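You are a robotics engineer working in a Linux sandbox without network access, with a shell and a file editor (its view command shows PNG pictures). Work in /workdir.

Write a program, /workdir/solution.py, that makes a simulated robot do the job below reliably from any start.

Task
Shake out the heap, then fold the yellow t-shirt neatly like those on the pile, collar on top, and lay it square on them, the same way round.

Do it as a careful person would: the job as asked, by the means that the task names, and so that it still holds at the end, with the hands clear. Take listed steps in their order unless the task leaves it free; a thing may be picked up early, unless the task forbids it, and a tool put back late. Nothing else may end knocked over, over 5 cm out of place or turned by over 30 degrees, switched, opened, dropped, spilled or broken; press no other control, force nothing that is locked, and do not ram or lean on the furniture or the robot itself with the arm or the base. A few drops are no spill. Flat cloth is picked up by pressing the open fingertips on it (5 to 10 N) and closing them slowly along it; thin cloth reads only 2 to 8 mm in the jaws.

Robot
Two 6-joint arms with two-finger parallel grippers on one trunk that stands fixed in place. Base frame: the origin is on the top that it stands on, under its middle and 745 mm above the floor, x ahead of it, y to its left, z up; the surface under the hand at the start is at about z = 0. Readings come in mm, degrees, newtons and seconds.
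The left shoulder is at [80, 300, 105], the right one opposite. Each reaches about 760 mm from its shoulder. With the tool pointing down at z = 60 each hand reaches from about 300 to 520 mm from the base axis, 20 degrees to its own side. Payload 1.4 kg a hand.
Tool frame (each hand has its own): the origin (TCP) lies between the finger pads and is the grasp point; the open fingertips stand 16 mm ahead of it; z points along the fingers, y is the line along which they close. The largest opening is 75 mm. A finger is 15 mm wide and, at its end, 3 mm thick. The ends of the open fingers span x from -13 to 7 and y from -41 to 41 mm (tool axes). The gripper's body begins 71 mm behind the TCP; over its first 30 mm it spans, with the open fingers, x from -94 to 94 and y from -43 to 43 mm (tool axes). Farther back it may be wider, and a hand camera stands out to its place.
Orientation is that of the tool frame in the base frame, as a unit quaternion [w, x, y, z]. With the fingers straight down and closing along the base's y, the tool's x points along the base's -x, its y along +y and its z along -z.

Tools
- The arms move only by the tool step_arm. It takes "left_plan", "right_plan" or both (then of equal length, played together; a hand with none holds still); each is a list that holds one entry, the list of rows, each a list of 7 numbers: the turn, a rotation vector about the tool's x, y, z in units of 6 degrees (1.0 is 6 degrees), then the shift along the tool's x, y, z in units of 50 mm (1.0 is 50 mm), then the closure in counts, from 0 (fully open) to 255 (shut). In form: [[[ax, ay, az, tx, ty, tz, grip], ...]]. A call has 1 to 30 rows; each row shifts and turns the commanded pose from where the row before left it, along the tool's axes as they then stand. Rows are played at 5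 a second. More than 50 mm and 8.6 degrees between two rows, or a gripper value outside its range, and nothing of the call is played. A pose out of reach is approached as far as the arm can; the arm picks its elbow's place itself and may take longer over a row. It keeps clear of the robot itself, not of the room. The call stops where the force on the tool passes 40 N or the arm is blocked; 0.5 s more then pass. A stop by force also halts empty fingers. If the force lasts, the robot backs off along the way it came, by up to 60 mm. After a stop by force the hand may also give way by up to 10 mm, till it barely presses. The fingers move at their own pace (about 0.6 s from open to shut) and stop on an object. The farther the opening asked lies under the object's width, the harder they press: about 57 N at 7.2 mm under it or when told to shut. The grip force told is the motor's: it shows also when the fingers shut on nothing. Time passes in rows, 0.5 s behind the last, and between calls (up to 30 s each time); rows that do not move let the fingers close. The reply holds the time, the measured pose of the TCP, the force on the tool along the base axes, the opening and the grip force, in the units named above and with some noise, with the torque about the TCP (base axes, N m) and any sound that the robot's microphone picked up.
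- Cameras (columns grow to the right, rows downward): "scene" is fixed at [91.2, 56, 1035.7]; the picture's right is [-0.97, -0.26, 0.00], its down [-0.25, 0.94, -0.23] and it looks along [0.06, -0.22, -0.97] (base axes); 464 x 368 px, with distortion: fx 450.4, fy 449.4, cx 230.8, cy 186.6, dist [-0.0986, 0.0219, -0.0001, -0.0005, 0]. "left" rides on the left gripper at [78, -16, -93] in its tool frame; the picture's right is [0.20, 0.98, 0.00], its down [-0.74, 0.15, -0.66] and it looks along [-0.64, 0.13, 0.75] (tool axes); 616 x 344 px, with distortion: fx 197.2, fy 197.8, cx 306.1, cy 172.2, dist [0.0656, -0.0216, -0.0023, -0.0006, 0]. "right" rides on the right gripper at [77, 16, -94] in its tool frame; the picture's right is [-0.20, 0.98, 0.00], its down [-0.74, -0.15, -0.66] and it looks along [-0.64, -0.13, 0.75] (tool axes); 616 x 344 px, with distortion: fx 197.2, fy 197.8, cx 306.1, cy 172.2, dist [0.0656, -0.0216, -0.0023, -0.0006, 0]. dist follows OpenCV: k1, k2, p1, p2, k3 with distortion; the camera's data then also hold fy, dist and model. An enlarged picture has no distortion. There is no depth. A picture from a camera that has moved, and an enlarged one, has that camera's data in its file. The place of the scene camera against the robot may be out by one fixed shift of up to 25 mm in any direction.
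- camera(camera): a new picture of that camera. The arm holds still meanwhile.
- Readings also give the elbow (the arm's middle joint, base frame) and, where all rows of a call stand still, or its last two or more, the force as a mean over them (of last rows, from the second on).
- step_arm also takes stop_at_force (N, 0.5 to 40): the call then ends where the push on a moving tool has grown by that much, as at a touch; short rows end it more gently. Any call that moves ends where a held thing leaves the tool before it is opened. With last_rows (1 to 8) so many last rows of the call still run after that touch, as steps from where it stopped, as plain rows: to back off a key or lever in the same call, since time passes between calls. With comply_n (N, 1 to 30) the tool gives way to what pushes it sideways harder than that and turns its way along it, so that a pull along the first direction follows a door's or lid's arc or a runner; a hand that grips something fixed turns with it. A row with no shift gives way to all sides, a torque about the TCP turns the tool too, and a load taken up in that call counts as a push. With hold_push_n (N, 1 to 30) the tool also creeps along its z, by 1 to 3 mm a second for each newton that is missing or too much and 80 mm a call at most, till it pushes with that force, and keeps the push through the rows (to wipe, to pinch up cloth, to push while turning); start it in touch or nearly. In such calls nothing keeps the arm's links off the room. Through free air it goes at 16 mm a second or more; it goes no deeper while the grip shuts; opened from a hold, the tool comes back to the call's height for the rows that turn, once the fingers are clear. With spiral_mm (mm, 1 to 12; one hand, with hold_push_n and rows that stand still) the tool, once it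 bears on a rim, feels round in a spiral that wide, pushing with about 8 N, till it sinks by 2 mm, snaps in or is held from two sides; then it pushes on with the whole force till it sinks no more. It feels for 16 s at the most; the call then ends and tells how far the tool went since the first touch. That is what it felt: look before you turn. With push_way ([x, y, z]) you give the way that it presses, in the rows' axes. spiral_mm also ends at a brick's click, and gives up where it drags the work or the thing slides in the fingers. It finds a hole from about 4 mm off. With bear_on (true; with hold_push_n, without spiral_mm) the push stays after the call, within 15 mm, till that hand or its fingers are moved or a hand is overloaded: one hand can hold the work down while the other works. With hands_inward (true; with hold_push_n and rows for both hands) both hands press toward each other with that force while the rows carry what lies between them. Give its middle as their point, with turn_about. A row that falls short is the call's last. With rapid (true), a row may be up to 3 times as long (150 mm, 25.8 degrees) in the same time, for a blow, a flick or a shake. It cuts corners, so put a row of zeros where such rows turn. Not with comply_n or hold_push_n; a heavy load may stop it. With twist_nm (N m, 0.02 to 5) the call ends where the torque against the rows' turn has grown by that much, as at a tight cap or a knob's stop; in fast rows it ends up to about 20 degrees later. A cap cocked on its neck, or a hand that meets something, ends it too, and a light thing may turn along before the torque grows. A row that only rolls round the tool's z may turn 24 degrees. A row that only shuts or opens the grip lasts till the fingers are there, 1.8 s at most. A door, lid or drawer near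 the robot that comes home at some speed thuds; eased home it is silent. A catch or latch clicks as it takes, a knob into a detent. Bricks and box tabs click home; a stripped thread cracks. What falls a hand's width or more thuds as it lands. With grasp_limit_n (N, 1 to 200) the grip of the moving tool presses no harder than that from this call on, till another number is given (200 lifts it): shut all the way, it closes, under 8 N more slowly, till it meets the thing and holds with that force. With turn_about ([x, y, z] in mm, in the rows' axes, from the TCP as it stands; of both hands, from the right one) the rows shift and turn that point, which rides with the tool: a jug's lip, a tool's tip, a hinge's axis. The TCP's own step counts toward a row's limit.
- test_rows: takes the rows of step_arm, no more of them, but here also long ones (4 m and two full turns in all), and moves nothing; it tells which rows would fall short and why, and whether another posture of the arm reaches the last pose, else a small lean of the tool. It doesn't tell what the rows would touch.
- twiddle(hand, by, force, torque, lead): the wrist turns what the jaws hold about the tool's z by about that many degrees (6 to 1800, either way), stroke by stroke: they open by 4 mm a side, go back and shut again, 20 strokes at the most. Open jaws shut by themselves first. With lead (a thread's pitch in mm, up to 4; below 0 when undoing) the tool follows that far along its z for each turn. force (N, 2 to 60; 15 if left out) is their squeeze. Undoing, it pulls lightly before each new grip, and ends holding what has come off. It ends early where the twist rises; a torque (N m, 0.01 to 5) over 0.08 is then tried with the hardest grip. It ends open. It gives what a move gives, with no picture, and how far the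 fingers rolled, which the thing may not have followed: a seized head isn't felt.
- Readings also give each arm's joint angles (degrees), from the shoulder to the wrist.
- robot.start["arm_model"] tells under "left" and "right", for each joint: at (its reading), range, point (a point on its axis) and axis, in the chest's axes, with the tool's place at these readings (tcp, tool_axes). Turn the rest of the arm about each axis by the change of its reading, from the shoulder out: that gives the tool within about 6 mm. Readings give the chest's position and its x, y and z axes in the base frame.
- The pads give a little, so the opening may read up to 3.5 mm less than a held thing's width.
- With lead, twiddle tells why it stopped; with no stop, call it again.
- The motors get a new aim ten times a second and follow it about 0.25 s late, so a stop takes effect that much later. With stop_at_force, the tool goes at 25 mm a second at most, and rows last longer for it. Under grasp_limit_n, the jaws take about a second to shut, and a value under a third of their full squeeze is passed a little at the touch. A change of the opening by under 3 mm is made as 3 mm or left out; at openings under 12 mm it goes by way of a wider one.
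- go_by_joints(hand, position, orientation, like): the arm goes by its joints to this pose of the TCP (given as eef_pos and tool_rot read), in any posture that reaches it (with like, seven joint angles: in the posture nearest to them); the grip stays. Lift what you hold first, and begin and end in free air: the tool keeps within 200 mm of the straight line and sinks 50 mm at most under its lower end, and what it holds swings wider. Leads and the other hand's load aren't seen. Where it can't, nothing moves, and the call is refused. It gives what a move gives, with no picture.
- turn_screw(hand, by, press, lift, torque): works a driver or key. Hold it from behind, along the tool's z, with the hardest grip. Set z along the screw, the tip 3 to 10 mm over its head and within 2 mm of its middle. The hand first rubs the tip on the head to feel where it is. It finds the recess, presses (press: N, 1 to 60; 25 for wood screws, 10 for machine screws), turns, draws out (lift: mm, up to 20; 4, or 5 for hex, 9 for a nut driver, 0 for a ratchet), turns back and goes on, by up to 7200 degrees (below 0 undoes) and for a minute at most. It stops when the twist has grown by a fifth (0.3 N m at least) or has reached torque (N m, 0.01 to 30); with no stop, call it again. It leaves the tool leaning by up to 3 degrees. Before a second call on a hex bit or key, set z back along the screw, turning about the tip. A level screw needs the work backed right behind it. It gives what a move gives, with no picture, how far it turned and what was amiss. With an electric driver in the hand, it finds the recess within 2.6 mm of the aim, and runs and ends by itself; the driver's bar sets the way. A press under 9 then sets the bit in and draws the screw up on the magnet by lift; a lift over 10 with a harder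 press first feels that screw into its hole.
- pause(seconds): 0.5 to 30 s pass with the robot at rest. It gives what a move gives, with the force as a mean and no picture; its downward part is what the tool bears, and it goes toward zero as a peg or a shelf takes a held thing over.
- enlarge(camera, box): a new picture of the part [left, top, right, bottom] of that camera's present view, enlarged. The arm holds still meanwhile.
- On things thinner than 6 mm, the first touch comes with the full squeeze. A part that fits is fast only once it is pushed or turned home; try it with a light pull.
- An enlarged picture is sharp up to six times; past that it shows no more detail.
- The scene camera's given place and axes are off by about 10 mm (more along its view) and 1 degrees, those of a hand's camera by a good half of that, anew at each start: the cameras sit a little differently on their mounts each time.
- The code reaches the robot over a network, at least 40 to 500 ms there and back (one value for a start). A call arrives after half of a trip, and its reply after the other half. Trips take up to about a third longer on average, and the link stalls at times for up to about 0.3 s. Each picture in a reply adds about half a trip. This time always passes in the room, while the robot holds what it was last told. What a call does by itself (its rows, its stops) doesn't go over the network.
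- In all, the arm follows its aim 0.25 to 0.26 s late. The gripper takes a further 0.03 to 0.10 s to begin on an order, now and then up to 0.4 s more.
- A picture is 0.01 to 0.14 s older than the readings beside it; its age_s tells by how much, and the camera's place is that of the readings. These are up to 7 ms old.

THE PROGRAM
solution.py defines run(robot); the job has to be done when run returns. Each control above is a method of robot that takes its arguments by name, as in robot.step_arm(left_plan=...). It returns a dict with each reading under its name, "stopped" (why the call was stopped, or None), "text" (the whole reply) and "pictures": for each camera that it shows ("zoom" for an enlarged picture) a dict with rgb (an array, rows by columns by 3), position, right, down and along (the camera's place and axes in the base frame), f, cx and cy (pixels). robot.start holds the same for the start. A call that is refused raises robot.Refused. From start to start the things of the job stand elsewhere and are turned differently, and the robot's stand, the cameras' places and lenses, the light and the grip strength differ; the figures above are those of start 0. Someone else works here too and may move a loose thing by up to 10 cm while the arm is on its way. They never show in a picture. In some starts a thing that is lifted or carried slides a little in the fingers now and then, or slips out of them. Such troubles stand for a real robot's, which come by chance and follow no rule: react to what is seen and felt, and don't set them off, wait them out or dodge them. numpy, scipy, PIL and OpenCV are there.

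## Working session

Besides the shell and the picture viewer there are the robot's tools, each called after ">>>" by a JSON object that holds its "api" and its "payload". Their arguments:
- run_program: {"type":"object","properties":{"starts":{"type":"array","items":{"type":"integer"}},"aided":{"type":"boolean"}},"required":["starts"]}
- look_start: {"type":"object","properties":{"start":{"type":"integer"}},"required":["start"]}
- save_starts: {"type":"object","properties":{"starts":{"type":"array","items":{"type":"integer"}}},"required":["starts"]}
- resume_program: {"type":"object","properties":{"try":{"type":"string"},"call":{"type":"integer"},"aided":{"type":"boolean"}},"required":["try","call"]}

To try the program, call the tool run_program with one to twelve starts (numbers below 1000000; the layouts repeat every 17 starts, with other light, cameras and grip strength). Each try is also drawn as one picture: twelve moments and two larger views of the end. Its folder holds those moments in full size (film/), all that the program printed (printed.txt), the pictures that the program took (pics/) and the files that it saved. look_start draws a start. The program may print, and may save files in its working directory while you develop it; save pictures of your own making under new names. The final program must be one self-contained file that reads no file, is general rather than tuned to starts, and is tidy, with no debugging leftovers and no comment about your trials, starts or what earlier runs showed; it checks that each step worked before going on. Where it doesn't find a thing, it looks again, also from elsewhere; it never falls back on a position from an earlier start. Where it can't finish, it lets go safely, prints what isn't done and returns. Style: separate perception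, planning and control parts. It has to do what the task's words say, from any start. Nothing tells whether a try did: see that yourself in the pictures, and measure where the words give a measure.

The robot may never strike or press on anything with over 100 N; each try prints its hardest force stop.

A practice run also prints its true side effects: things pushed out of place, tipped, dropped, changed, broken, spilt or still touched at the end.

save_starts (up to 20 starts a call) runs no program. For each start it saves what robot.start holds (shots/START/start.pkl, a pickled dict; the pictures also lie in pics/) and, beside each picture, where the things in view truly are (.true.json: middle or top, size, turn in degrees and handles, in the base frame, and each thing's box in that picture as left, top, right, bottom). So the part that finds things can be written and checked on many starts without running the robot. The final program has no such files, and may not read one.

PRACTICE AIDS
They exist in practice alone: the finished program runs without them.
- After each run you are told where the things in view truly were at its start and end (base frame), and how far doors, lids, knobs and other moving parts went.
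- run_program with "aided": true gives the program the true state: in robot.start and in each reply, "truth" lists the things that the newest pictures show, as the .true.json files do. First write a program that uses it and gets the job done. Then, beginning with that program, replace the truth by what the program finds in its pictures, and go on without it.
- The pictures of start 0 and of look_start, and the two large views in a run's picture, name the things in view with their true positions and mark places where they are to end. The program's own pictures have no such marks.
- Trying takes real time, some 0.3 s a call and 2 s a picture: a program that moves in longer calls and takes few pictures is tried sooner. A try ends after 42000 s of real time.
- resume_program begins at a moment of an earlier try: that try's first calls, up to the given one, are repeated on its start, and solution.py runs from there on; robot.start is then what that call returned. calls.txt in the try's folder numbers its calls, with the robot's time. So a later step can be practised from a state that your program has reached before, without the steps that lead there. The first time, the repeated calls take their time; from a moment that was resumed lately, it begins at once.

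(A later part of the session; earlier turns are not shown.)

```bash
cd /workdir; cat src/a_head.py src/g_shirt.py src/h_moves.py
```

```text
"""Shake out a heaped t-shirt, fold it, and lay it on the pile of folded shirts.

Lengths are in mm and angles in degrees, in the robot's base frame.
"""
import contextlib
import itertools
import re
from typing import NamedTuple

import cv2
import numpy as np
from scipy import ndimage
from scipy.optimize import least_squares
from scipy.spatial.distance import cdist
from scipy.spatial.transform import Rotation

SIDE = {"left": 1.0, "right": -1.0}
OTHER = {"left": "right", "right": "left"}


class Setback(Exception):
    """A step did not have the effect that it should have had."""


class NoWay(Setback):
    """A step was not begun, because the arms cannot make it."""


class Missed(Setback):
    """The fingers came up empty, and the cloth lies as before."""


class Untidy(Setback):
    """The cloth has not taken the shape that a fold should give it."""


class Bumped(Setback):
    """A move was stopped by force."""


def unit(v):
    v = np.asarray(v, float)
    return v / max(np.linalg.norm(v), 1e-9)


def direction(angle):
    return np.array([np.cos(np.radians(angle)), np.sin(np.radians(angle))])


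def bearing(v):
    return float(np.degrees(np.arctan2(v[1], v[0])))


def wrap(angle, period=360.0):
    return (angle + period / 2) % period - period / 2


def turned(points, angle):
    c, s = direction(angle)
    return np.asarray(points, float) @ np.array([[c, s], [-s, c]])
from b_sight import *
# =============================================================================
# Perception: the shirt's shape
# =============================================================================
# Points of a shirt are (u, v): u runs from the hem to the collar, v across from the middle.

LENGTH, HALF_WIDTH = 437.0, 159.0
HALF_OUTLINE = np.array([(0, HALF_WIDTH), (257, HALF_WIDTH), (255, 201), (333, 243), (392, 139), (426, 61), (LENGTH, 50),
                         (426, 28), (423, 0)])
FLOWER, EDGE_HEIGHT = np.array([290.0, 0.0]), 3.0
SIDE_FOLD, CROSS_FOLD, SHOULDER, PILE_TOP = 94.0, 210.0, 420.0, 50.0
FOLDED_MIDDLE, FOLDED_SIZE = np.array([(CROSS_FOLD + LENGTH) / 2, 0.0]), np.array([LENGTH - CROSS_FOLD, 2 * SIDE_FOLD])


class Frame:
    """A place and a heading on the table."""

    def __init__(self, point, heading, local=(0.0, 0.0)):
        self.origin, self.heading = point - turned(local, heading), float(heading)

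    def place(self, points):
        return self.origin + turned(points, self.heading)

    def local(self, points):
        return turned(np.asarray(points) - self.origin, -self.heading)

    def way(self, local):
        return unit(turned(local, self.heading))


def pattern(sides=(), start=0.0, end=LENGTH):
    """Points round a shirt whose `sides` (1, -1) are folded in, and of which u = `start` to `end` is left."""
    mask = np.zeros((500, 460), np.uint8)
    cv2.fillPoly(mask, [(np.vstack([HALF_OUTLINE, HALF_OUTLINE[::-1] * [1, -1]]) + [10, 250]).astype(np.int32)], 1)
    mask[:, :int(start) + 10] = mask[:, int(end) + 11:] = 0
    for side in sides:
        mask[(np.arange(500) - 250) * side > SIDE_FOLD] = 0
    return cv2.findContours(mask, cv2.RETR_EXTERNAL, cv2.CHAIN_APPROX_NONE)[0][0][::8, 0] - [10.0, 250.0]


FOLDED = pattern((1, -1), CROSS_FOLD)
PILED = FOLDED_MIDDLE + 0.96 * (FOLDED - FOLDED_MIDDLE)
SKIRT = pattern()[pattern()[:, 0] < 220]


def match(patch, points, guess, shift=80, turn=25, pivot=None):
    """The frame near `guess` that lays a pattern's points on the outline, and the share of them that lie on it."""
    middle = points.mean(0) if pivot is None else pivot
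    steps = np.arange(-shift, shift + 1, 10.0)
    places = guess.place(middle) + np.stack(np.meshgrid(steps, steps), -1).reshape(-1, 2)
    trials = []
    for heading in guess.heading + np.arange(-turn, turn + 1, 5.0):
        laid = places[:, None] + turned(points - middle, heading)
        score = np.where(lookup(patch.seen, laid), np.exp(-(lookup(patch.inside, laid) / 12)**2), 0.5).mean(1)
        trials.append((score.max(), *places[score.argmax()], heading))

    def misses(values):
        cells = Frame(values[:2], values[2], middle).place(shown) - MAP_ORIGIN
        return ndimage.map_coordinates(patch.inside, cells.T, float, order=1, mode="nearest")

    values = np.array(max(trials)[1:])
    shown = points[lookup(patch.seen, Frame(values[:2], values[2], middle).place(points))]
    if len(shown) < len(points) / 4:
        return guess, 0.0
    values = least_squares(misses, values, loss="cauchy", f_scale=6.0, x_scale=[3.0, 3.0, 1.0]).x
    return Frame(values[:2], wrap(values[2]), middle), float((abs(misses(values)) < 10).mean())


def find_skirt(cloth, guess):
    """The frame of a shirt whose hem and lower flanks lie flat, or None."""
    for guess, shift, turn in ((guess, 40, 10), (Frame(cloth.centre, 0.0, SKIRT.mean(0)), 180, 180)):
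        frame, fit = match(cloth, SKIRT, guess, shift, turn)
        if fit > 0.7 and lookup(cloth.inside, frame.place(SKIRT.mean(0))) > 40:
            return frame
    return None


def flat_edge(cloth, frame):
    """Points on the outline of the shirt's lower part, which lies flat, and the outward directions there."""
    outline = ndimage.gaussian_filter1d(cloth.outline, 2, axis=0, mode="wrap")
    (u, v), chosen = frame.local(outline).T, ndimage.minimum_filter1d(lookup(cloth.seen, outline), 20, mode="wrap")
    hem, flank = (abs(u) < 15) & (abs(v) < HALF_WIDTH - 15), (abs(abs(v) - HALF_WIDTH) < 12) & (u > 15) & (u < 160)
    chosen = np.flatnonzero(chosen & (hem | flank))[::6]
    outward = turned(np.where(hem[:, None], [-1, 0], np.sign(v)[:, None] * [0, 1]), frame.heading)
    return at_height(outline[chosen], EDGE_HEIGHT), at_height(outward[chosen], 0.0)


def patch_in(view, colour, z):
    """The area and the middle of the patch of that colour, taken to lie at height z."""
    try:
        top = Cloth([TableMap([view], z)], colour)
    except Setback:
        return 0.0, None
    return top.area, top.centre


def folded_frame(top):
    """The frame of a folded shirt that lies face up, found by its print and its outline, and how well it fits."""
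    if top.flower is None:
        raise Setback("the print of the folded shirt does not show")
    return match(top, PILED, Frame(top.flower, 0.0, FLOWER), 10, 180, FLOWER)


def margins(top, pile):
    """By how much a shirt reaches beyond the pile's fold, first flank, collar and second flank."""
    low, high = np.percentile(pile.local(top.outline), [2, 98], axis=0) - np.percentile(FOLDED, [2, 98], axis=0)
    return np.r_[-low, high]
from f_station import *
# =============================================================================
# Control: handling the cloth and the pile
# =============================================================================

PILE_PRESS = 20.0


def stiffness(hand, point):
    """How many newtons the fingertips press for each mm that they are aimed below the table."""
    return np.interp(np.linalg.norm(point[:2] - foot(hand)), [170, 260, 350, 450, 560], [4.5, 2.8, 2.4, 1.8, 1.0])


class Handler:
    """Pinches cloth, and hangs, lays and carries it; slides the pile."""

    def __init__(self, station):
        self.station, self.arms, self.cell = station, station.arms, station.cell

    def empty(self, hands):
        return [hand for hand in hands if self.arms.gap(hand) < EMPTY_GAP]

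    def press(self, poses, force, opening=None):
        """Sets the fingertips down at these poses, pressing with about that force."""
        arms, stiff = self.arms, {hand: stiffness(hand, p) for hand, p in poses.items()}
        paths = {hand: np.vstack([arms.now[hand], (arms.now[hand] + p) / 2, p + np.c_[[14, 5, 2 - force / stiff[hand]]] * UP])
                 for hand, p in poses.items()}
        for _ in range(4):
            with contextlib.suppress(Bumped):
                arms.play(paths, opening)
            amiss = {hand: force - arms.force(hand)[2] for hand in poses}
            paths = {hand: arms.now[hand] - np.c_[[0, min(0.8 * lack / stiff[hand], 6)]] * UP
                     for hand, lack in amiss.items() if not -10 < lack < 4}
            if not paths:
                return

    def hover(self, poses, opening, height=135.0):
        """Brings the hands over these poses."""
        for paths in approach(self.cell, self.arms.now, poses, height):
            self.arms.play(paths, opening)

    def pinch(self, grips, closed):
        """Closes the fingers along the table; a hand that stays empty tries once more, farther in."""
        arms, hands = self.arms, list(grips)
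        paths = {hand: grip.closing(closed[hand]) for hand, grip in grips.items()}
        opening = {hand: grip.opening for hand, grip in grips.items()}
        middle = np.mean([grip.point for grip in grips.values()], 0)
        for force in (12.0, 15.0):
            landing = {hand: paths[hand][0] for hand in hands}
            if force > 12:
                arms.grip({hand: 12.0 for hand in hands})
                self.station.rise(hands, 25.0)
                self.hover(landing, opening, 0.0)
            self.press(landing, force)
            arms.play({hand: paths[hand] - landing[hand] + arms.now[hand] for hand in hands},
                      {hand: opening[hand] * CLOSING[1:, 0] for hand in hands})
            for hand in hands:
                grip, lag = grips[hand], (arms.measured(hand) - arms.now[hand])[:2] @ grips[hand].outward
                self.station.robot.note('pinched', hand, type(grip).__name__, round(grip.opening), 'lag', round(lag, 1), 'gap', arms.gap(hand), tips_of(arms.measured(hand)) - np.r_[grip.point, 0])  # DEV
                inward = 6 * unit(middle - grip.point) - 6 * grip.outward
                paths[hand] = grip.closing(closed[hand] + np.r_[inward, np.zeros(4)], np.clip((10 - lag) / 3.3, -3, 4) * (grip.dip > 0))
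                opening[hand] += 10.0
            hands = [hand for hand in hands if arms.gap(hand) < grips[hand].gap]
            if not hands:
                return
        if any(arms.gap(hand) < max(0.6 * grips[hand].gap, EMPTY_GAP) for hand in hands):
            self.let_go({hand: grip.outward for hand, grip in grips.items()})
            raise Missed("the fingers did not catch the cloth")

    def take(self, ways, cloth):
        """Makes the pinch of the first of these ways that the hands can get to, and gives that way."""
        for way in ways:
            grips, closed = way[:2]
            try:
                self.hover({hand: grip.closing(closed[hand])[0] for hand, grip in grips.items()},
                           {hand: grip.opening for hand, grip in grips.items()})
            except NoWay:
                continue
            if cloth.has_left(TableMap([self.station.scene()])):
                raise Missed("the shirt has been moved")
            self.station.robot.note('take', closed, {h: p[-1] for h, p in way[2].items()})  # DEV
            self.pinch(grips, closed)
            self.station.robot.probe('pinched', closed)  # DEV
            return way
        raise NoWay("the hands cannot get to the cloth")

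    def let_go(self, ways):
        """Opens the fingers so that only the one on the given side moves, strokes the cloth down that way, and lifts them."""
        arms = self.arms
        slipped = self.empty(ways)  # DEV
        self.station.robot.probe('held', ways, True)  # DEV
        for opening in (48, 34, 20, 8):
            keys = {hand: leaving(arms.now[hand], way, opening) for hand, way in ways.items()}
            opened = {hand: np.linspace(arms.now[hand], poses[0], 4) for hand, poses in keys.items()}
            paths = self.cell.rows({**arms.now, **{hand: poses[0] for hand, poses in keys.items()}},
                                   {hand: poses[1:] for hand, poses in keys.items()}, (), 22.0, 20.0)
            if paths and self.cell.worst_strain(arms.now, opened) < 1.3:
                break
        arms.play(opened, {hand: max(opening, 30) * np.array([0.4, 0.75, 1.0]) + arms.gap(hand) for hand in ways})
        self.station.robot.note('opened', opening, slipped)  # DEV
        self.station.robot.probe('opened', ways)  # DEV
        if paths:
            arms.play(paths)
        else:
            self.station.rise(ways)

    def put_down(self):
        """Lowers what the hands may still hold, and lets go of it."""
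        arms = self.arms
        hands = [hand for hand in SIDE if arms.opening[hand] == 0 and arms.gap(hand) >= EMPTY_GAP]
        if hands:
            self.station.rise(hands, min(PILE_TOP + 50 - min(arms.now[hand][2] for hand in hands), -1.0))
            arms.grip({hand: 40.0 for hand in hands})
            self.station.rise(hands)

    def carry(self, moves, cloth, pace=40.0, aim=None):
        """Makes one move, or two at once; `aim`, called where they are highest, tells by how much to shift their end."""
        _, _, paths, courses = self.take(carries(self.cell, self.arms.now, moves, pace), cloth)
        if aim:
            top = sum(tips_of(path)[:, 2] for path in paths.values()).argmax() + 1
            self.arms.play({hand: path[:top] for hand, path in paths.items()})
            self.station.robot.probe('top', paths)  # DEV
            shift = np.r_[aim(), np.zeros(4)]
            for share in (1.0, 0.5, 0.0):
                rest = {hand: path[top:] + np.c_[np.minimum(np.linspace(0.3, 2, len(path) - top), 1)] * share * shift
                        for hand, path in paths.items()}
                rest = self.cell.rows(self.arms.now, rest, (), 1.5 * pace, 20)
                if rest:
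                    break
            paths = rest or {hand: path[top - 1:] for hand, path in paths.items()}
        self.arms.play(paths)
        self.let_go({hand: unit(course[-1, :2] - course[-2, :2]) for hand, course in courses.items()})

    def smooth(self, hand, spread):
        for _, shut in sorted(itertools.chain(*pinches(self.cell, self.arms.now, {hand: spread})), key=lambda way: way[0])[:1]:
            path = spread.closing(shut[hand])[::-1]
            self.hover({hand: path[0]}, {hand: 0.0})
            self.press({hand: path[0]}, 7.0)
            self.arms.play({hand: self.arms.now[hand] + np.linspace(0, path[-1] - path[0], 7)},
                           {hand: np.linspace(0, spread.opening, 7)[1:]})
            self.station.robot.probe('spread', [hand])  # DEV
            self.station.rise([hand])

    def stretch(self, hang, widest):
        """Draws the raised hands apart until the cloth is taut."""
        hang.span = widest
        self.arms.move(sequence(hang.aloft(565, HANG_HEIGHT)), pace=10, stop_at_force=7)
        left, right = (tips_of(self.arms.measured(hand)) for hand in SIDE)
        hang.span = np.linalg.norm(left - right) - 12

    def shake_out(self, pairs, cloth, lay):
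        """Holds the cloth up by the first pair of grips that can be made, shakes it and lays it out."""
        ways = (way for grips in pairs for way in lifts(self.cell, self.arms.now, grips, lay.widest))
        _, _, paths, hang = self.take(ways, cloth)
        self.arms.play(paths)
        if lay.widest:
            self.stretch(hang, lay.widest)
        self.station.robot.note('span', hang.span)  # DEV
        self.arms.play(hang.laying(self.arms.now, lay))
        self.let_go({hand: direction(lay.stroke * side) for hand, side in SIDE.items()})

    def slide(self, hand, path):
        """Presses the open fingers on the pile and takes it along the path, making up for the arm's give."""
        arms = self.arms
        self.hover({hand: path[0]}, {hand: OPEN}, 190.0)
        arms.play({hand: np.linspace(arms.now[hand], path[0], 4)})
        arms.play({hand: np.vstack([np.tile(path[0], (7, 1)), path])}, hold_push_n=PILE_PRESS)
        for _ in range(2):
            lag = path[-1, :2] - arms.measured(hand)[:2]
            if np.linalg.norm(lag) > 10:
                self.push_by(hand, lag)
        self.push_by(hand, arms.measured(hand)[:2] - arms.now[hand][:2])
        self.station.rise([hand], 65.0)
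        arms.settle(hand)

    def push_by(self, hand, shift):
        shares = np.linspace(0, 1, 2 + int(np.linalg.norm(shift) / 15))[:, None]
        self.arms.play({hand: self.arms.now[hand] + shares * np.r_[shift, np.zeros(4)]}, hold_push_n=PILE_PRESS)
```

```bash
cd /workdir; cat src/i_plans.py
```

```text
from c_reach import *
from g_shirt import *
# =============================================================================
# Planning: grips, and the courses along which the cloth is carried
# =============================================================================
# A move is (grip, course); a course lists the fingertips' x, y and z and how far the cloth has been turned.

CORNER_INSET, OVERHANG, STROKE_ROOM = 20.0, 13.0, 25.0
RELEASE_LEAN = 45.0
SHARED_REACH = np.array([497.0, 185.0])
V = {}  # DEV
# Row by row as the fingers shut, the shares that are left of a grip's opening, sweep and roll.
CLOSING = np.array([(1, 1, 1), (0.85, 0.6, 0.4), (0.62, 0.35, 0.2), (0.4, 0.15, 0.05), (0.18, 0.03, 0), (0, 0.01, 0), (0, 0, 0)])
ARC = np.array([(0.08, 0.3), (0.3, 0.62), (0.5, 0.7), (0.7, 0.6), (0.92, 0.22), (1.0, 0.0)])


class Bite(NamedTuple):
    """How far in an edge is gripped, how far the hand dips for it, and the least that its layers read in the jaws."""
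    depth: float
    dip: float
    gap: float


EMPTY_GAP = 0.4
HEM, FLANK, DOUBLE_HEM, PACKET = Bite(26, 1.5, 1.7), Bite(22, 2.0, 1.3), Bite(34, 6.5, 2.9), Bite(46, 5.5, 4.4)


class Grip:
    """A pinch whose fingertips come down on both sides of `point` and meet there."""
    sweep, dip, roll, level, gap = 0.0, 0.0, 0.0, 0.0, EMPTY_GAP

    def __init__(self, point, outward, opening=42.0, slack=(-45, 45)):
        self.point, self.outward, self.opening, self.slack = np.asarray(point, float), unit(outward), opening, slack

    def spins(self, hand):
        heading = bearing(self.point - foot(hand))
        return [heading + wrap(bearing(self.outward) + quarter - heading) for quarter in (90, -90)]

    def sense(self, spin):
        return np.sign(direction(spin + 90) @ self.outward)

    def choices(self, cell, hand, spin):
        sense = self.sense(spin)
        return cell.choices(hand, at_height(self.point, self.level), spin, self.slack, [-sense * (self.dip + self.roll)],
                            stroke=(sense * self.sweep, sense * self.roll))

    def closing(self, closed, more_dip=0.0):
        """The poses from where the open fingers come down to where they are shut."""
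        sense = self.sense(closed[3])
        poses = stroked(np.tile(closed, (len(CLOSING), 1)), sense * self.sweep * CLOSING[:, 1:2],
                        sense * (self.roll * CLOSING[:, 2:] - more_dip))
        return poses + self.sweep * np.radians(self.dip + more_dip) * CLOSING[:, :1] * UP


class Scoop(Grip):
    """A grip that takes all layers at an edge: one finger holds them down, the other sweeps in along the table.

    The hand dips towards the sweeping finger, and rolls farther that way as friction bends the wrist back.
    """
    roll = 6.0

    def __init__(self, edge, outward, bite, slack=(-36, 36)):
        super().__init__(edge - bite.depth * unit(outward), outward, bite.depth + 11.0, slack)
        self.sweep, self.dip, self.gap = self.opening / 2, bite.dip, bite.gap


class Spread(Grip):
    """A scoop in reverse: one finger holds the cloth down, the other strokes it flat towards its edge."""
    dip = -2.0

    def __init__(self, point, outward, level):
        super().__init__(point, outward, 70.0, (-18, 18))
        self.sweep, self.level = self.opening / 2, level


def by_hand(grips):
    return dict(zip(SIDE, sorted(grips, key=lambda grip: -grip.point[1])))


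def outer_grips(cloth):
    """Grips at the sharp tips that stick out farthest to the left and to the right."""
    tips = cloth.tips(45)
    tips = sorted(tips[:max(sum(share < 0.345 for _, _, share in tips), 2)], key=lambda tip: tip[0][1])
    return by_hand(Grip(point - 11 * outward, outward) for point, outward, _ in (tips[0], tips[-1]))


def hem_grips(cloth, frame):
    grips, tips = [], [tip[0] for tip in cloth.tips(25)]
    for side in (1, -1):
        corner, outward = frame.place([0, side * HALF_WIDTH]), frame.way([-1, side])
        near = [tip for tip in tips if np.linalg.norm(tip - corner) < 28]
        corner = near[0] if near else cloth.edge(corner, outward)
        down, aside = frame.way([-1, 0]), frame.way([0, side])
        flank = cloth.edge(corner - 22 * down, aside, 3.0)
        grips.append(Scoop(cloth.edge(flank - 12 * aside, down, 3.0), down, HEM, (9 * side, -27 * side)))
    return by_hand(grips)


def fold_line_grips(cloth, frame, side, inset):
    """Grips at the hem and at the shoulder, on the line along which that side is folded."""
    up = frame.way([1, 0])
    hem = cloth.edge(frame.place([0, side * (SIDE_FOLD - 2)]), -up, 3.0)
    shoulder = cloth.edge(frame.place([407, side * (SIDE_FOLD + 10)]), up, 3.0)
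    return Scoop(hem, -up, HEM), Grip(shoulder - inset * up, frame.way([-0.35, side]))


def fold_over(grip, target, z):
    """The move that carries a grip over the line halfway to its target."""
    share, rise = ARC.T[:, :, None]
    way = target - grip.point
    return grip, np.hstack([grip.point + share * way, rise * np.linalg.norm(way) / 2 + share * z, 0 * share])


def side_fold(cloth, frame, side):
    """The moves that fold in what lies beyond one side's fold line, at the sleeve and nearest to the hem."""
    (u, v), outward, moves = (frame.local(cloth.outline) * [1, side]).T, frame.way([0, side]), []
    for upper in (True, False):
        zone = u > CROSS_FOLD + 15 if upper else u < CROSS_FOLD - 45
        reach = v[zone].max(initial=0)
        overhang = reach - SIDE_FOLD
        if overhang > (OVERHANG if upper else OVERHANG / 2):
            tip = u[zone & (v > reach - min(40, 0.4 * overhang))]
            at = (tip.min() + tip.max()) / 2
            edge = cloth.edge(frame.place([at if upper else min(at, tip.min() + 22), side * reach]), outward)
            grip = Scoop(edge, outward, FLANK._replace(depth=np.clip(0.35 * overhang, FLANK.depth, 27)))
            held = frame.local(grip.point)
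            line = min(SIDE_FOLD + 2, side * held[1] - 18) if upper else SIDE_FOLD - 6
            moves.append(fold_over(grip, frame.place([held[0], 2 * side * line - held[1]]), 13.0))
    return moves


def end_grips(cloth, frame, end, way, places, bite, slack):
    """Grips at two `places` across the folded shirt's end that lies at about u = `end` and faces `way` (1, -1) along u."""
    outward = frame.way([way, 0])
    return [Scoop(cloth.edge(frame.place([end, v]), outward), outward, bite, np.sign(v) * way * np.array([-27, slack]))
            for v in places]


def cross_fold(cloth, frame, drag):
    """The moves that lay the hem over to the shoulders; lifting it high first draws the shirt nearer by about `drag`."""
    sides, moves, up = np.array([1, -1]), [], frame.way([1, 0])
    flanks = frame.local([cloth.edge(frame.place([35, side * SIDE_FOLD]), frame.way([0, side])) for side in sides])[:, 1]
    places = sides * (np.clip(sides * flanks, SIDE_FOLD - 12, SIDE_FOLD + 12) - CORNER_INSET)
    grips = end_grips(cloth, frame, 0.0, -1, places, DOUBLE_HEM, 63)
    held = frame.local([grip.point for grip in grips])
    shoulders = [cloth.edge(frame.place([SHOULDER, side * (SIDE_FOLD - CORNER_INSET)]), up) for side in sides]
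    end = (SHOULDER if drag else frame.local(shoulders)[:, 0].mean()) - 8 - DOUBLE_HEM.depth
    for grip, (u, v) in zip(grips, held):
        course = fold_over(grip, frame.place([end, 1.04 * (v - held[:, 1].mean())]), 17.0)[1]
        if drag:
            top = np.interp(drag, [0, 5, 60, 105], [120, 150, 200, 235])
            lift = [(*frame.place([u + ahead, v]), share * top, 0) for ahead, share in ((14, 0.35), (26, 0.7), (34, 1.0))]
            course = np.vstack([lift, course[2:] - [*(drag * up), 0, 0]])
        moves.append((grip, course))
    return moves


def stacking(cloth, frame, span, pile):
    """The moves that lift the folded shirt by its shoulders and hem and lay it on the pile, its other face up."""
    grips, moves = end_grips(cloth, frame, SHOULDER, 1, (span / 2, -span / 2), PACKET, 45), []
    held = frame.local([grip.point for grip in grips])
    middle, turn = held.mean(0), wrap(pile.heading + 180 - frame.heading)
    lift = [(*frame.place(middle - [back, 0]), z, 0) for back, z in ((8, 35), (55, 125), (90, 270))]
    lay = [(*pile.place([middle[0] + 12 - back, 0]), PILE_TOP + z, turn)
           for back, z in ((200, 220), (200, 212), (200, 204), (196, 160), (125, 105), (50, 50), (0, 14))]
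    course = np.vstack([lift, np.linspace(lift[-1], lay[0], 5)[1:-1], lay])
    for grip, (u, v) in zip(grips, held - middle):
        offsets = [turned([flip * u, 1.02 * v], frame.heading + angle)
                   for flip, angle in zip(np.linspace(1, -1, len(course)), course[:, 3])]
        moves.append((grip, course + np.pad(offsets, ((0, 0), (0, 2)))))
    return moves


def sequence(*stages):
    return {hand: [stage[hand] for stage in stages] for hand in stages[0]}


def pinches(cell, now, grips):
    """For each way round of the hands, the poses in which they can make their grips, as (cost, poses), cheapest first."""
    ways = [[(hand, grip.choices(cell, hand, spin)) for spin in grip.spins(hand)] for hand, grip in grips.items()]
    return [cell.matches(dict(choices), now) for choices in itertools.product(*ways)]


def approach(cell, now, poses, height=135.0):
    """Legs that bring the hands to a little above these poses."""
    for rise in (60, 40):
        up = cell.rows({**now, **poses}, {hand: [p + rise * UP] for hand, p in poses.items()}, (), 80, 20)
        legs = up and cell.route(now, {hand: up[hand][-1] for hand in poses}, height)
        if legs:
            return legs
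    raise NoWay(f"no clear path for the {' and '.join(poses)} hand")


def along_course(hand, closed, end, course):
    """Poses along a course, changing evenly from the one at the pinch to the one at its end."""
    travel = np.cumsum(np.linalg.norm(np.diff(np.vstack([closed[:3], course[:, :3]]), axis=0), axis=1))
    total, poses = course[-1, 3], []
    for (*point, turn), share in zip(course[:-1], travel / travel[-1]):
        heading = bearing(point[:2] - foot(hand))
        spin = (1 - share) * (closed[3] + turn) + share * (end[3] + turn - total)
        lean = (1 - share) * turned(closed[4:], turn) + share * turned(end[4:], turn - total)
        poses.append([*point, np.clip(spin, heading - 104, heading + 104), *lean])
    return np.vstack([on_tips(poses), end])


def leaving(held, way, opening):
    """The poses of a hand that has opened towards one side, has stroked on that way, and has risen."""
    closing = tool_axes(held)[:, 1]
    ahead = np.r_[np.sign(closing[:2] @ way) * closing[:2], np.zeros(4)]
    return held + opening * (np.c_[[0.5, 0.96, 1.08]] * ahead + abs(closing[2]) / 2 * UP) + np.c_[[1.0, 1.5, 46.0]] * UP


def carries(cell, now, moves, pace):
    """Ways to make one move, or two at once, best first, as (grips, poses at the pinch, paths, courses) by hand."""
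    options = []
    for hands in itertools.permutations(SIDE, len(moves)):
        grips, courses = (dict(zip(hands, part)) for part in zip(*moves))
        for found in pinches(cell, now, grips):
            for cost, closed in found[:21:20]:
                choices = {}
                for hand, (*tip, turn) in ((hand, courses[hand][-1]) for hand in hands):
                    sense = grips[hand].sense(closed[hand][3])
                    cants = sense * np.array([48, 34, 18, 0, -18, -36])
                    choices[hand] = cell.choices(hand, np.array(tip), closed[hand][3] + turn, (-27, 27), cants,
                                                 RELEASE_LEAN * turned(grips[hand].outward, turn), (-sense * STROKE_ROOM, 0.0))
                options += [(cost + more, grips, courses, closed, end) for more, end in cell.matches(choices, now)[:1]]
    for cost, grips, courses, closed, end in sorted(options, key=lambda option: option[0])[:4]:
        keys = {hand: along_course(hand, closed[hand], end[hand], courses[hand]) for hand in grips}
        paths = cell.rows({**now, **closed}, keys, [-1], pace, 15)
        cell.last_cost = cost  # DEV
        if paths:
            yield grips, closed, paths, courses


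# =============================================================================
# Planning: holding the shirt up and laying it out
# =============================================================================

HANG_HEIGHT = 455.0


class Lay(NamedTuple):
    """How cloth that hangs `length` from the hands is laid out; y and slant count towards the pile's side."""
    length: float
    x: float
    y: float
    stroke: float
    slant: float = 0.0
    shakes: int = 0
    sweep: float = 50.0
    pace: float = 55.0
    widest: float = 0.0


BY_CUFFS = Lay(280, 220, 20, stroke=120, shakes=2, pace=70, widest=490)
BY_HEM = Lay(400, 175, 0, stroke=170, slant=5.0)
BY_SIDE = Lay(228, 240, 12, stroke=150, sweep=210)


def holding(hand, xy, z, spin, under_shelf):
    """A pose for holding cloth: the higher and farther out it is, the more the tool leans."""
    heading, radius = bearing(xy - foot(hand)), np.linalg.norm(xy - foot(hand))
    lean = np.interp(z, [0, 140, 330, 460], [np.interp(radius, [160, 280, 520, 650], [-12, 16, 16, 45]), 45, 85, 100])
    if under_shelf:
        heading = np.interp(z, [200, 400], [heading, SIDE[hand] * np.interp(xy[1] * SIDE[hand], [-50, 120], [-15, 20])])
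    roll = np.interp(z, [100, 350], [100, 70])
    return on_tips([*xy, z, heading + np.clip(spin - heading, -roll, roll), *(lean * direction(heading))])


class Hang:
    """Both hands holding the cloth, their fingertips `span` apart."""

    def __init__(self, cell, span, spins):
        self.cell, self.span, self.spins = cell, span, spins

    def pair(self, middle, z, turn=0.0):
        return {hand: holding(hand, middle + side * self.span / 2 * direction(90 + turn), z, self.spins[hand] + turn,
                              side != self.cell.open_side) for hand, side in SIDE.items()}

    def aside(self, widest=0.0):
        """The y of the hands' middle that keeps them from under the shelf."""
        return self.cell.open_side * max(widest / 2 - 118, self.span / 2 - 110)

    def aloft(self, x, z, widest=0.0):
        return self.pair([x, self.aside(widest)], z)

    def laying(self, now, lay):
        """Paths that shake the cloth, lower its edge to the table, and lay it out by drawing the hands back."""
        side = self.cell.open_side
        shaking = [self.aloft(575, z) for z in (max(lay.length, 370), 460) * lay.shakes]
        for more, inward in ((0, 0), (15, 0), (15, 15), (30, 15), (50, 25), (80, 35)):
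            x, stages = lay.x + more, []
            for ahead, z in ((620, max(lay.length + 35, 400)), (620, lay.length + 14), (620 - lay.sweep, lay.length - 18),
                             (min(x + 200, 600 - lay.sweep), 158), (x + 55, 42), (x, 4)):
                y = lay.y - inward + (ahead - x) * np.tan(np.radians(lay.slant))
                stages.append(self.pair([ahead, side * (max(y, side * self.aside()) if z > 295 else y)], z, side * lay.slant))
            paths = self.cell.rows(now, sequence(*shaking, *stages), (), [120] * len(shaking) + [25, 40, 35] + [lay.pace] * 3, 24)
            if paths:
                return paths
        raise Setback("no way to lay the shirt down")


def lifts(cell, now, grips, widest):
    """Ways to hold the cloth up by two grips, best first, as (grips, poses at the pinch, paths, hang)."""
    between = grips["left"].point - grips["right"].point
    middle, turn = grips["left"].point - between / 2, wrap(90 - bearing(between))
    options = []
    for found in pinches(cell, now, grips):
        ranked = []
        for cost, closed in found:
            spins = {hand: np.clip(closed[hand][3] + turn, -35 * side - 85, -35 * side + 85) for hand, side in SIDE.items()}
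            ranked.append((cost + sum(((spins[hand] - closed[hand][3] - turn) / 60)**2 for hand in SIDE), closed, spins))
        options += sorted(ranked, key=lambda option: option[0])[:25:8]
    for _, closed, spins in sorted(options, key=lambda option: option[0])[:8]:
        hang = Hang(cell, max(np.linalg.norm(between) + (-15 if widest else 10), 180), spins)
        raised = {hand: p + 55 * UP for hand, p in closed.items()}
        for x, z in ((480, 255), (410, 145)):
            places = np.linspace([*middle, 55, -turn], [x, middle[1] / 2, z, -turn / 3], 2 + int(abs(turn) / 40))[1:]
            stages = [hang.pair(place[:2], *place[2:]) for place in places]
            paths = cell.rows(closed, sequence(raised, *stages, hang.aloft(535, 330), hang.aloft(565, HANG_HEIGHT, widest)),
                              (), 85, 22)
            if paths:
                yield grips, closed, paths, hang


# =============================================================================
# Planning: poses for looking and for being seen
# =============================================================================

PILE_RADIUS = 150.0


def park_pose(hand):
    return pose([450.0, 310.0 * SIDE[hand]], 120.0, 0.0, 68.0)


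def showing_pose(cell, hand, tip, lean_bearing, camera, other):
    """A pose that shows the fingertips to the camera past the gripper's body, or None."""
    heading = bearing(tip[:2] - foot(hand))
    grid = np.array([(heading + spin, heading + way, size) for spin in range(-90, 91, 30) for way in range(-160, 161, 20)
                     for size in range(30, 81, 8)])
    poses = on_tips(np.c_[np.tile(tip, (len(grid), 1)), grid[:, 0], (grid[:, 2] * direction(grid[:, 1])).T])
    sight = np.einsum("nij,i->nj", tool_axes(poses), unit(camera - tip))
    clear = np.degrees(np.arccos(-sight[:, 2])) > np.where(sight[:, 0] < -0.2, 62, 50)
    lowest = (cell.obstacle(hand, poses)[0][:, 3:8, 2] - BALL_RADII[3:8]).min(1)
    fine = clear & (lowest > tip[2] + 25) & (cell.strain(hand, poses, other) < 0.5)
    fine &= cell.strain(hand, poses - 65 * UP, other) < 0.5
    cost = grid[:, 2] / 20 + abs(grid[:, 1] - heading - lean_bearing) / 50 + abs(grid[:, 0] - heading) / 120
    return poses[fine][cost[fine].argmin()] if fine.any() else None


def camera_angles(cell, hand, poses, points):
    """For each pose, the lines from the hand's camera to the points, and how far down and aside they lie in its view."""
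    sights = points - cell.obstacle(hand, poses)[0][:, None, CAMERA_BALL]
    x, y, z = np.moveaxis(sights @ tool_axes(poses), -1, 0)
    return sights, np.degrees(np.arctan2(0.2 * SIDE[hand] * y - x, z)), np.degrees(np.arctan2(abs(y), np.hypot(x, z)))


def viewing_poses(cell, hand, point, radius, other):
    """Poses in which the hand's camera has a circle in view beyond the fingertips, the steepest view first."""
    heading = bearing(point - foot(hand))
    grid = np.reshape(np.meshgrid(range(-150, 101, 50), range(-150, 151, 50), (170, 230, 290, 350), range(-90, 91, 45),
                                  range(0, 61, 15), range(-30, 31, 15)), (6, -1)).T
    poses = np.c_[point + turned(grid[:, :2], heading), grid[:, 2], heading + grid[:, 3], turned(grid[:, 4:], heading)]
    poses = poses[cell.strain(hand, poses, other) < 0.2]
    sights, down, aside = camera_angles(cell, hand, poses, at_height(point + radius * direction(np.arange(0, 360, 45)).T, PILE_TOP))
    beyond = np.maximum.reduce([2 * (2 - down), down - 42, aside - 44, 0 * down]).max(1)
    middle = sights.mean(1)
    return poses[np.argsort(np.hypot(*middle[:, :2].T) / -middle[:, 2] + beyond / 8)][:30:3]


def survey_poses(cell, hand, now, points, outward, count):
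    """A tour of poses, as unlike as can be, from which the hand's camera looks down on a corner of the shirt's edge."""
    poses = np.random.default_rng(0).uniform([130, -220, 80, -105, -45, -45], [570, 360, 190, 105, 45, 45], (8000, 6))
    poses[:, 1] *= SIDE[hand]
    poses[:, 3] += np.degrees(np.arctan2(*(poses[:, :2] - foot(hand)).T[::-1]))
    poses = poses[cell.strain(hand, poses, cell.obstacle(OTHER[hand], now[OTHER[hand]])) == 0]
    sights, down, aside = camera_angles(cell, hand, poses, points)
    shown = (down > 2) & (down < np.where(aside > 28, 75, 35)) & (aside < 52)
    shown &= np.linalg.norm(sights, axis=-1) < -2.2 * sights[..., 2]
    worth = np.linalg.eigvalsh(np.einsum("np,pi,pj->nij", shown, outward[:, :2], outward[:, :2])) @ [1.0, 0.1]
    poses = poses[np.argsort(-worth)[:np.clip((worth > 12).sum(), 60, 300)]]
    angles = joint_angles(hand, poses[:, :3], tool_axes(poses))[0]
    apart, chosen, tour = cdist(angles, angles), [0], [0]
    while len(chosen) < count:
        chosen.append(apart[chosen].min(0).argmax())
    while len(tour) < count:
        tour.append(min(set(chosen) - set(tour), key=apart[tour[-1]].item))
    return poses[tour]


# =============================================================================
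# Planning: sliding the pile
# =============================================================================

BOARD = np.array([270.0, 220.0])


def pile_places(cloth, pile):
    """Places beside the folded shirt to which the pile could be slid, best first."""
    side = np.sign(pile.place(FOLDED_MIDDLE)[1] - cloth.centre[1])
    heading = pile.heading - np.clip(wrap(pile.heading + 4, 180), -24, 24)
    corners = FOLDED_MIDDLE + BOARD / 2 * [[1, 1], [1, -1], [-1, 1], [-1, -1]]
    for turn, ahead, room in itertools.product((0, 15, -15), (0, 30, -30), (25, 60)):
        x = 390 + 25 * direction(heading)[0] + ahead
        breadth = abs(Frame([x, 0], heading + turn, FOLDED_MIDDLE).place(corners)[:, 1]).max()
        yield Frame([x, side * ((cloth.outline[:, 1] * side).max() + breadth + room)], heading + turn, FOLDED_MIDDLE)


def sliding(cell, hand, start, goal, z):
    """Poses that press on the pile's middle and take it from one frame to another, round the front of the arm's foot."""
    first, last = start.place(FOLDED_MIDDLE), goal.place(FOLDED_MIDDLE)
    outer = max(first, last, key=lambda point: abs(point[1]))
    corner = [np.clip(290.0, outer[0], max(first[0], last[0])), outer[1]]
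    travel = np.r_[0, np.cumsum(np.linalg.norm(np.diff([first, corner, last], axis=0), axis=1) + 1e-6)]
    shares = np.linspace(0, 1, 2 + int(travel[-1] / 45))
    points = resample(np.array([first, corner, last]), np.interp(shares * travel[-1], travel, range(3)))
    turn, options = wrap(goal.heading - start.heading), []
    for spin in bearing(points.mean(0) - foot(hand)) + np.arange(-60, 61, 30):
        found = [cell.choices(hand, np.array([*point, z]), spin + (share - 0.5) * turn) for point, share in zip(points, shares)]
        if all(len(poses) for poses, _ in found):
            options.append((sum(costs[0] for _, costs in found), np.array([poses[0, 0] for poses, _ in found])))
    if not options:
        raise NoWay("no way to slide the pile")
    keys = min(options, key=lambda option: option[0])[1]
    rows = np.r_[0, np.cumsum(spacing({hand: keys}, 22.0, 6.0) + 1e-6)]
    ticks = np.r_[0.0, 0.08, 0.16, 0.28, 0.5, np.linspace(min(1, rows[-1]), rows[-1], 1 + int(rows[-1]))]
    return resample(keys, np.interp(ticks, rows, range(len(keys))))
```

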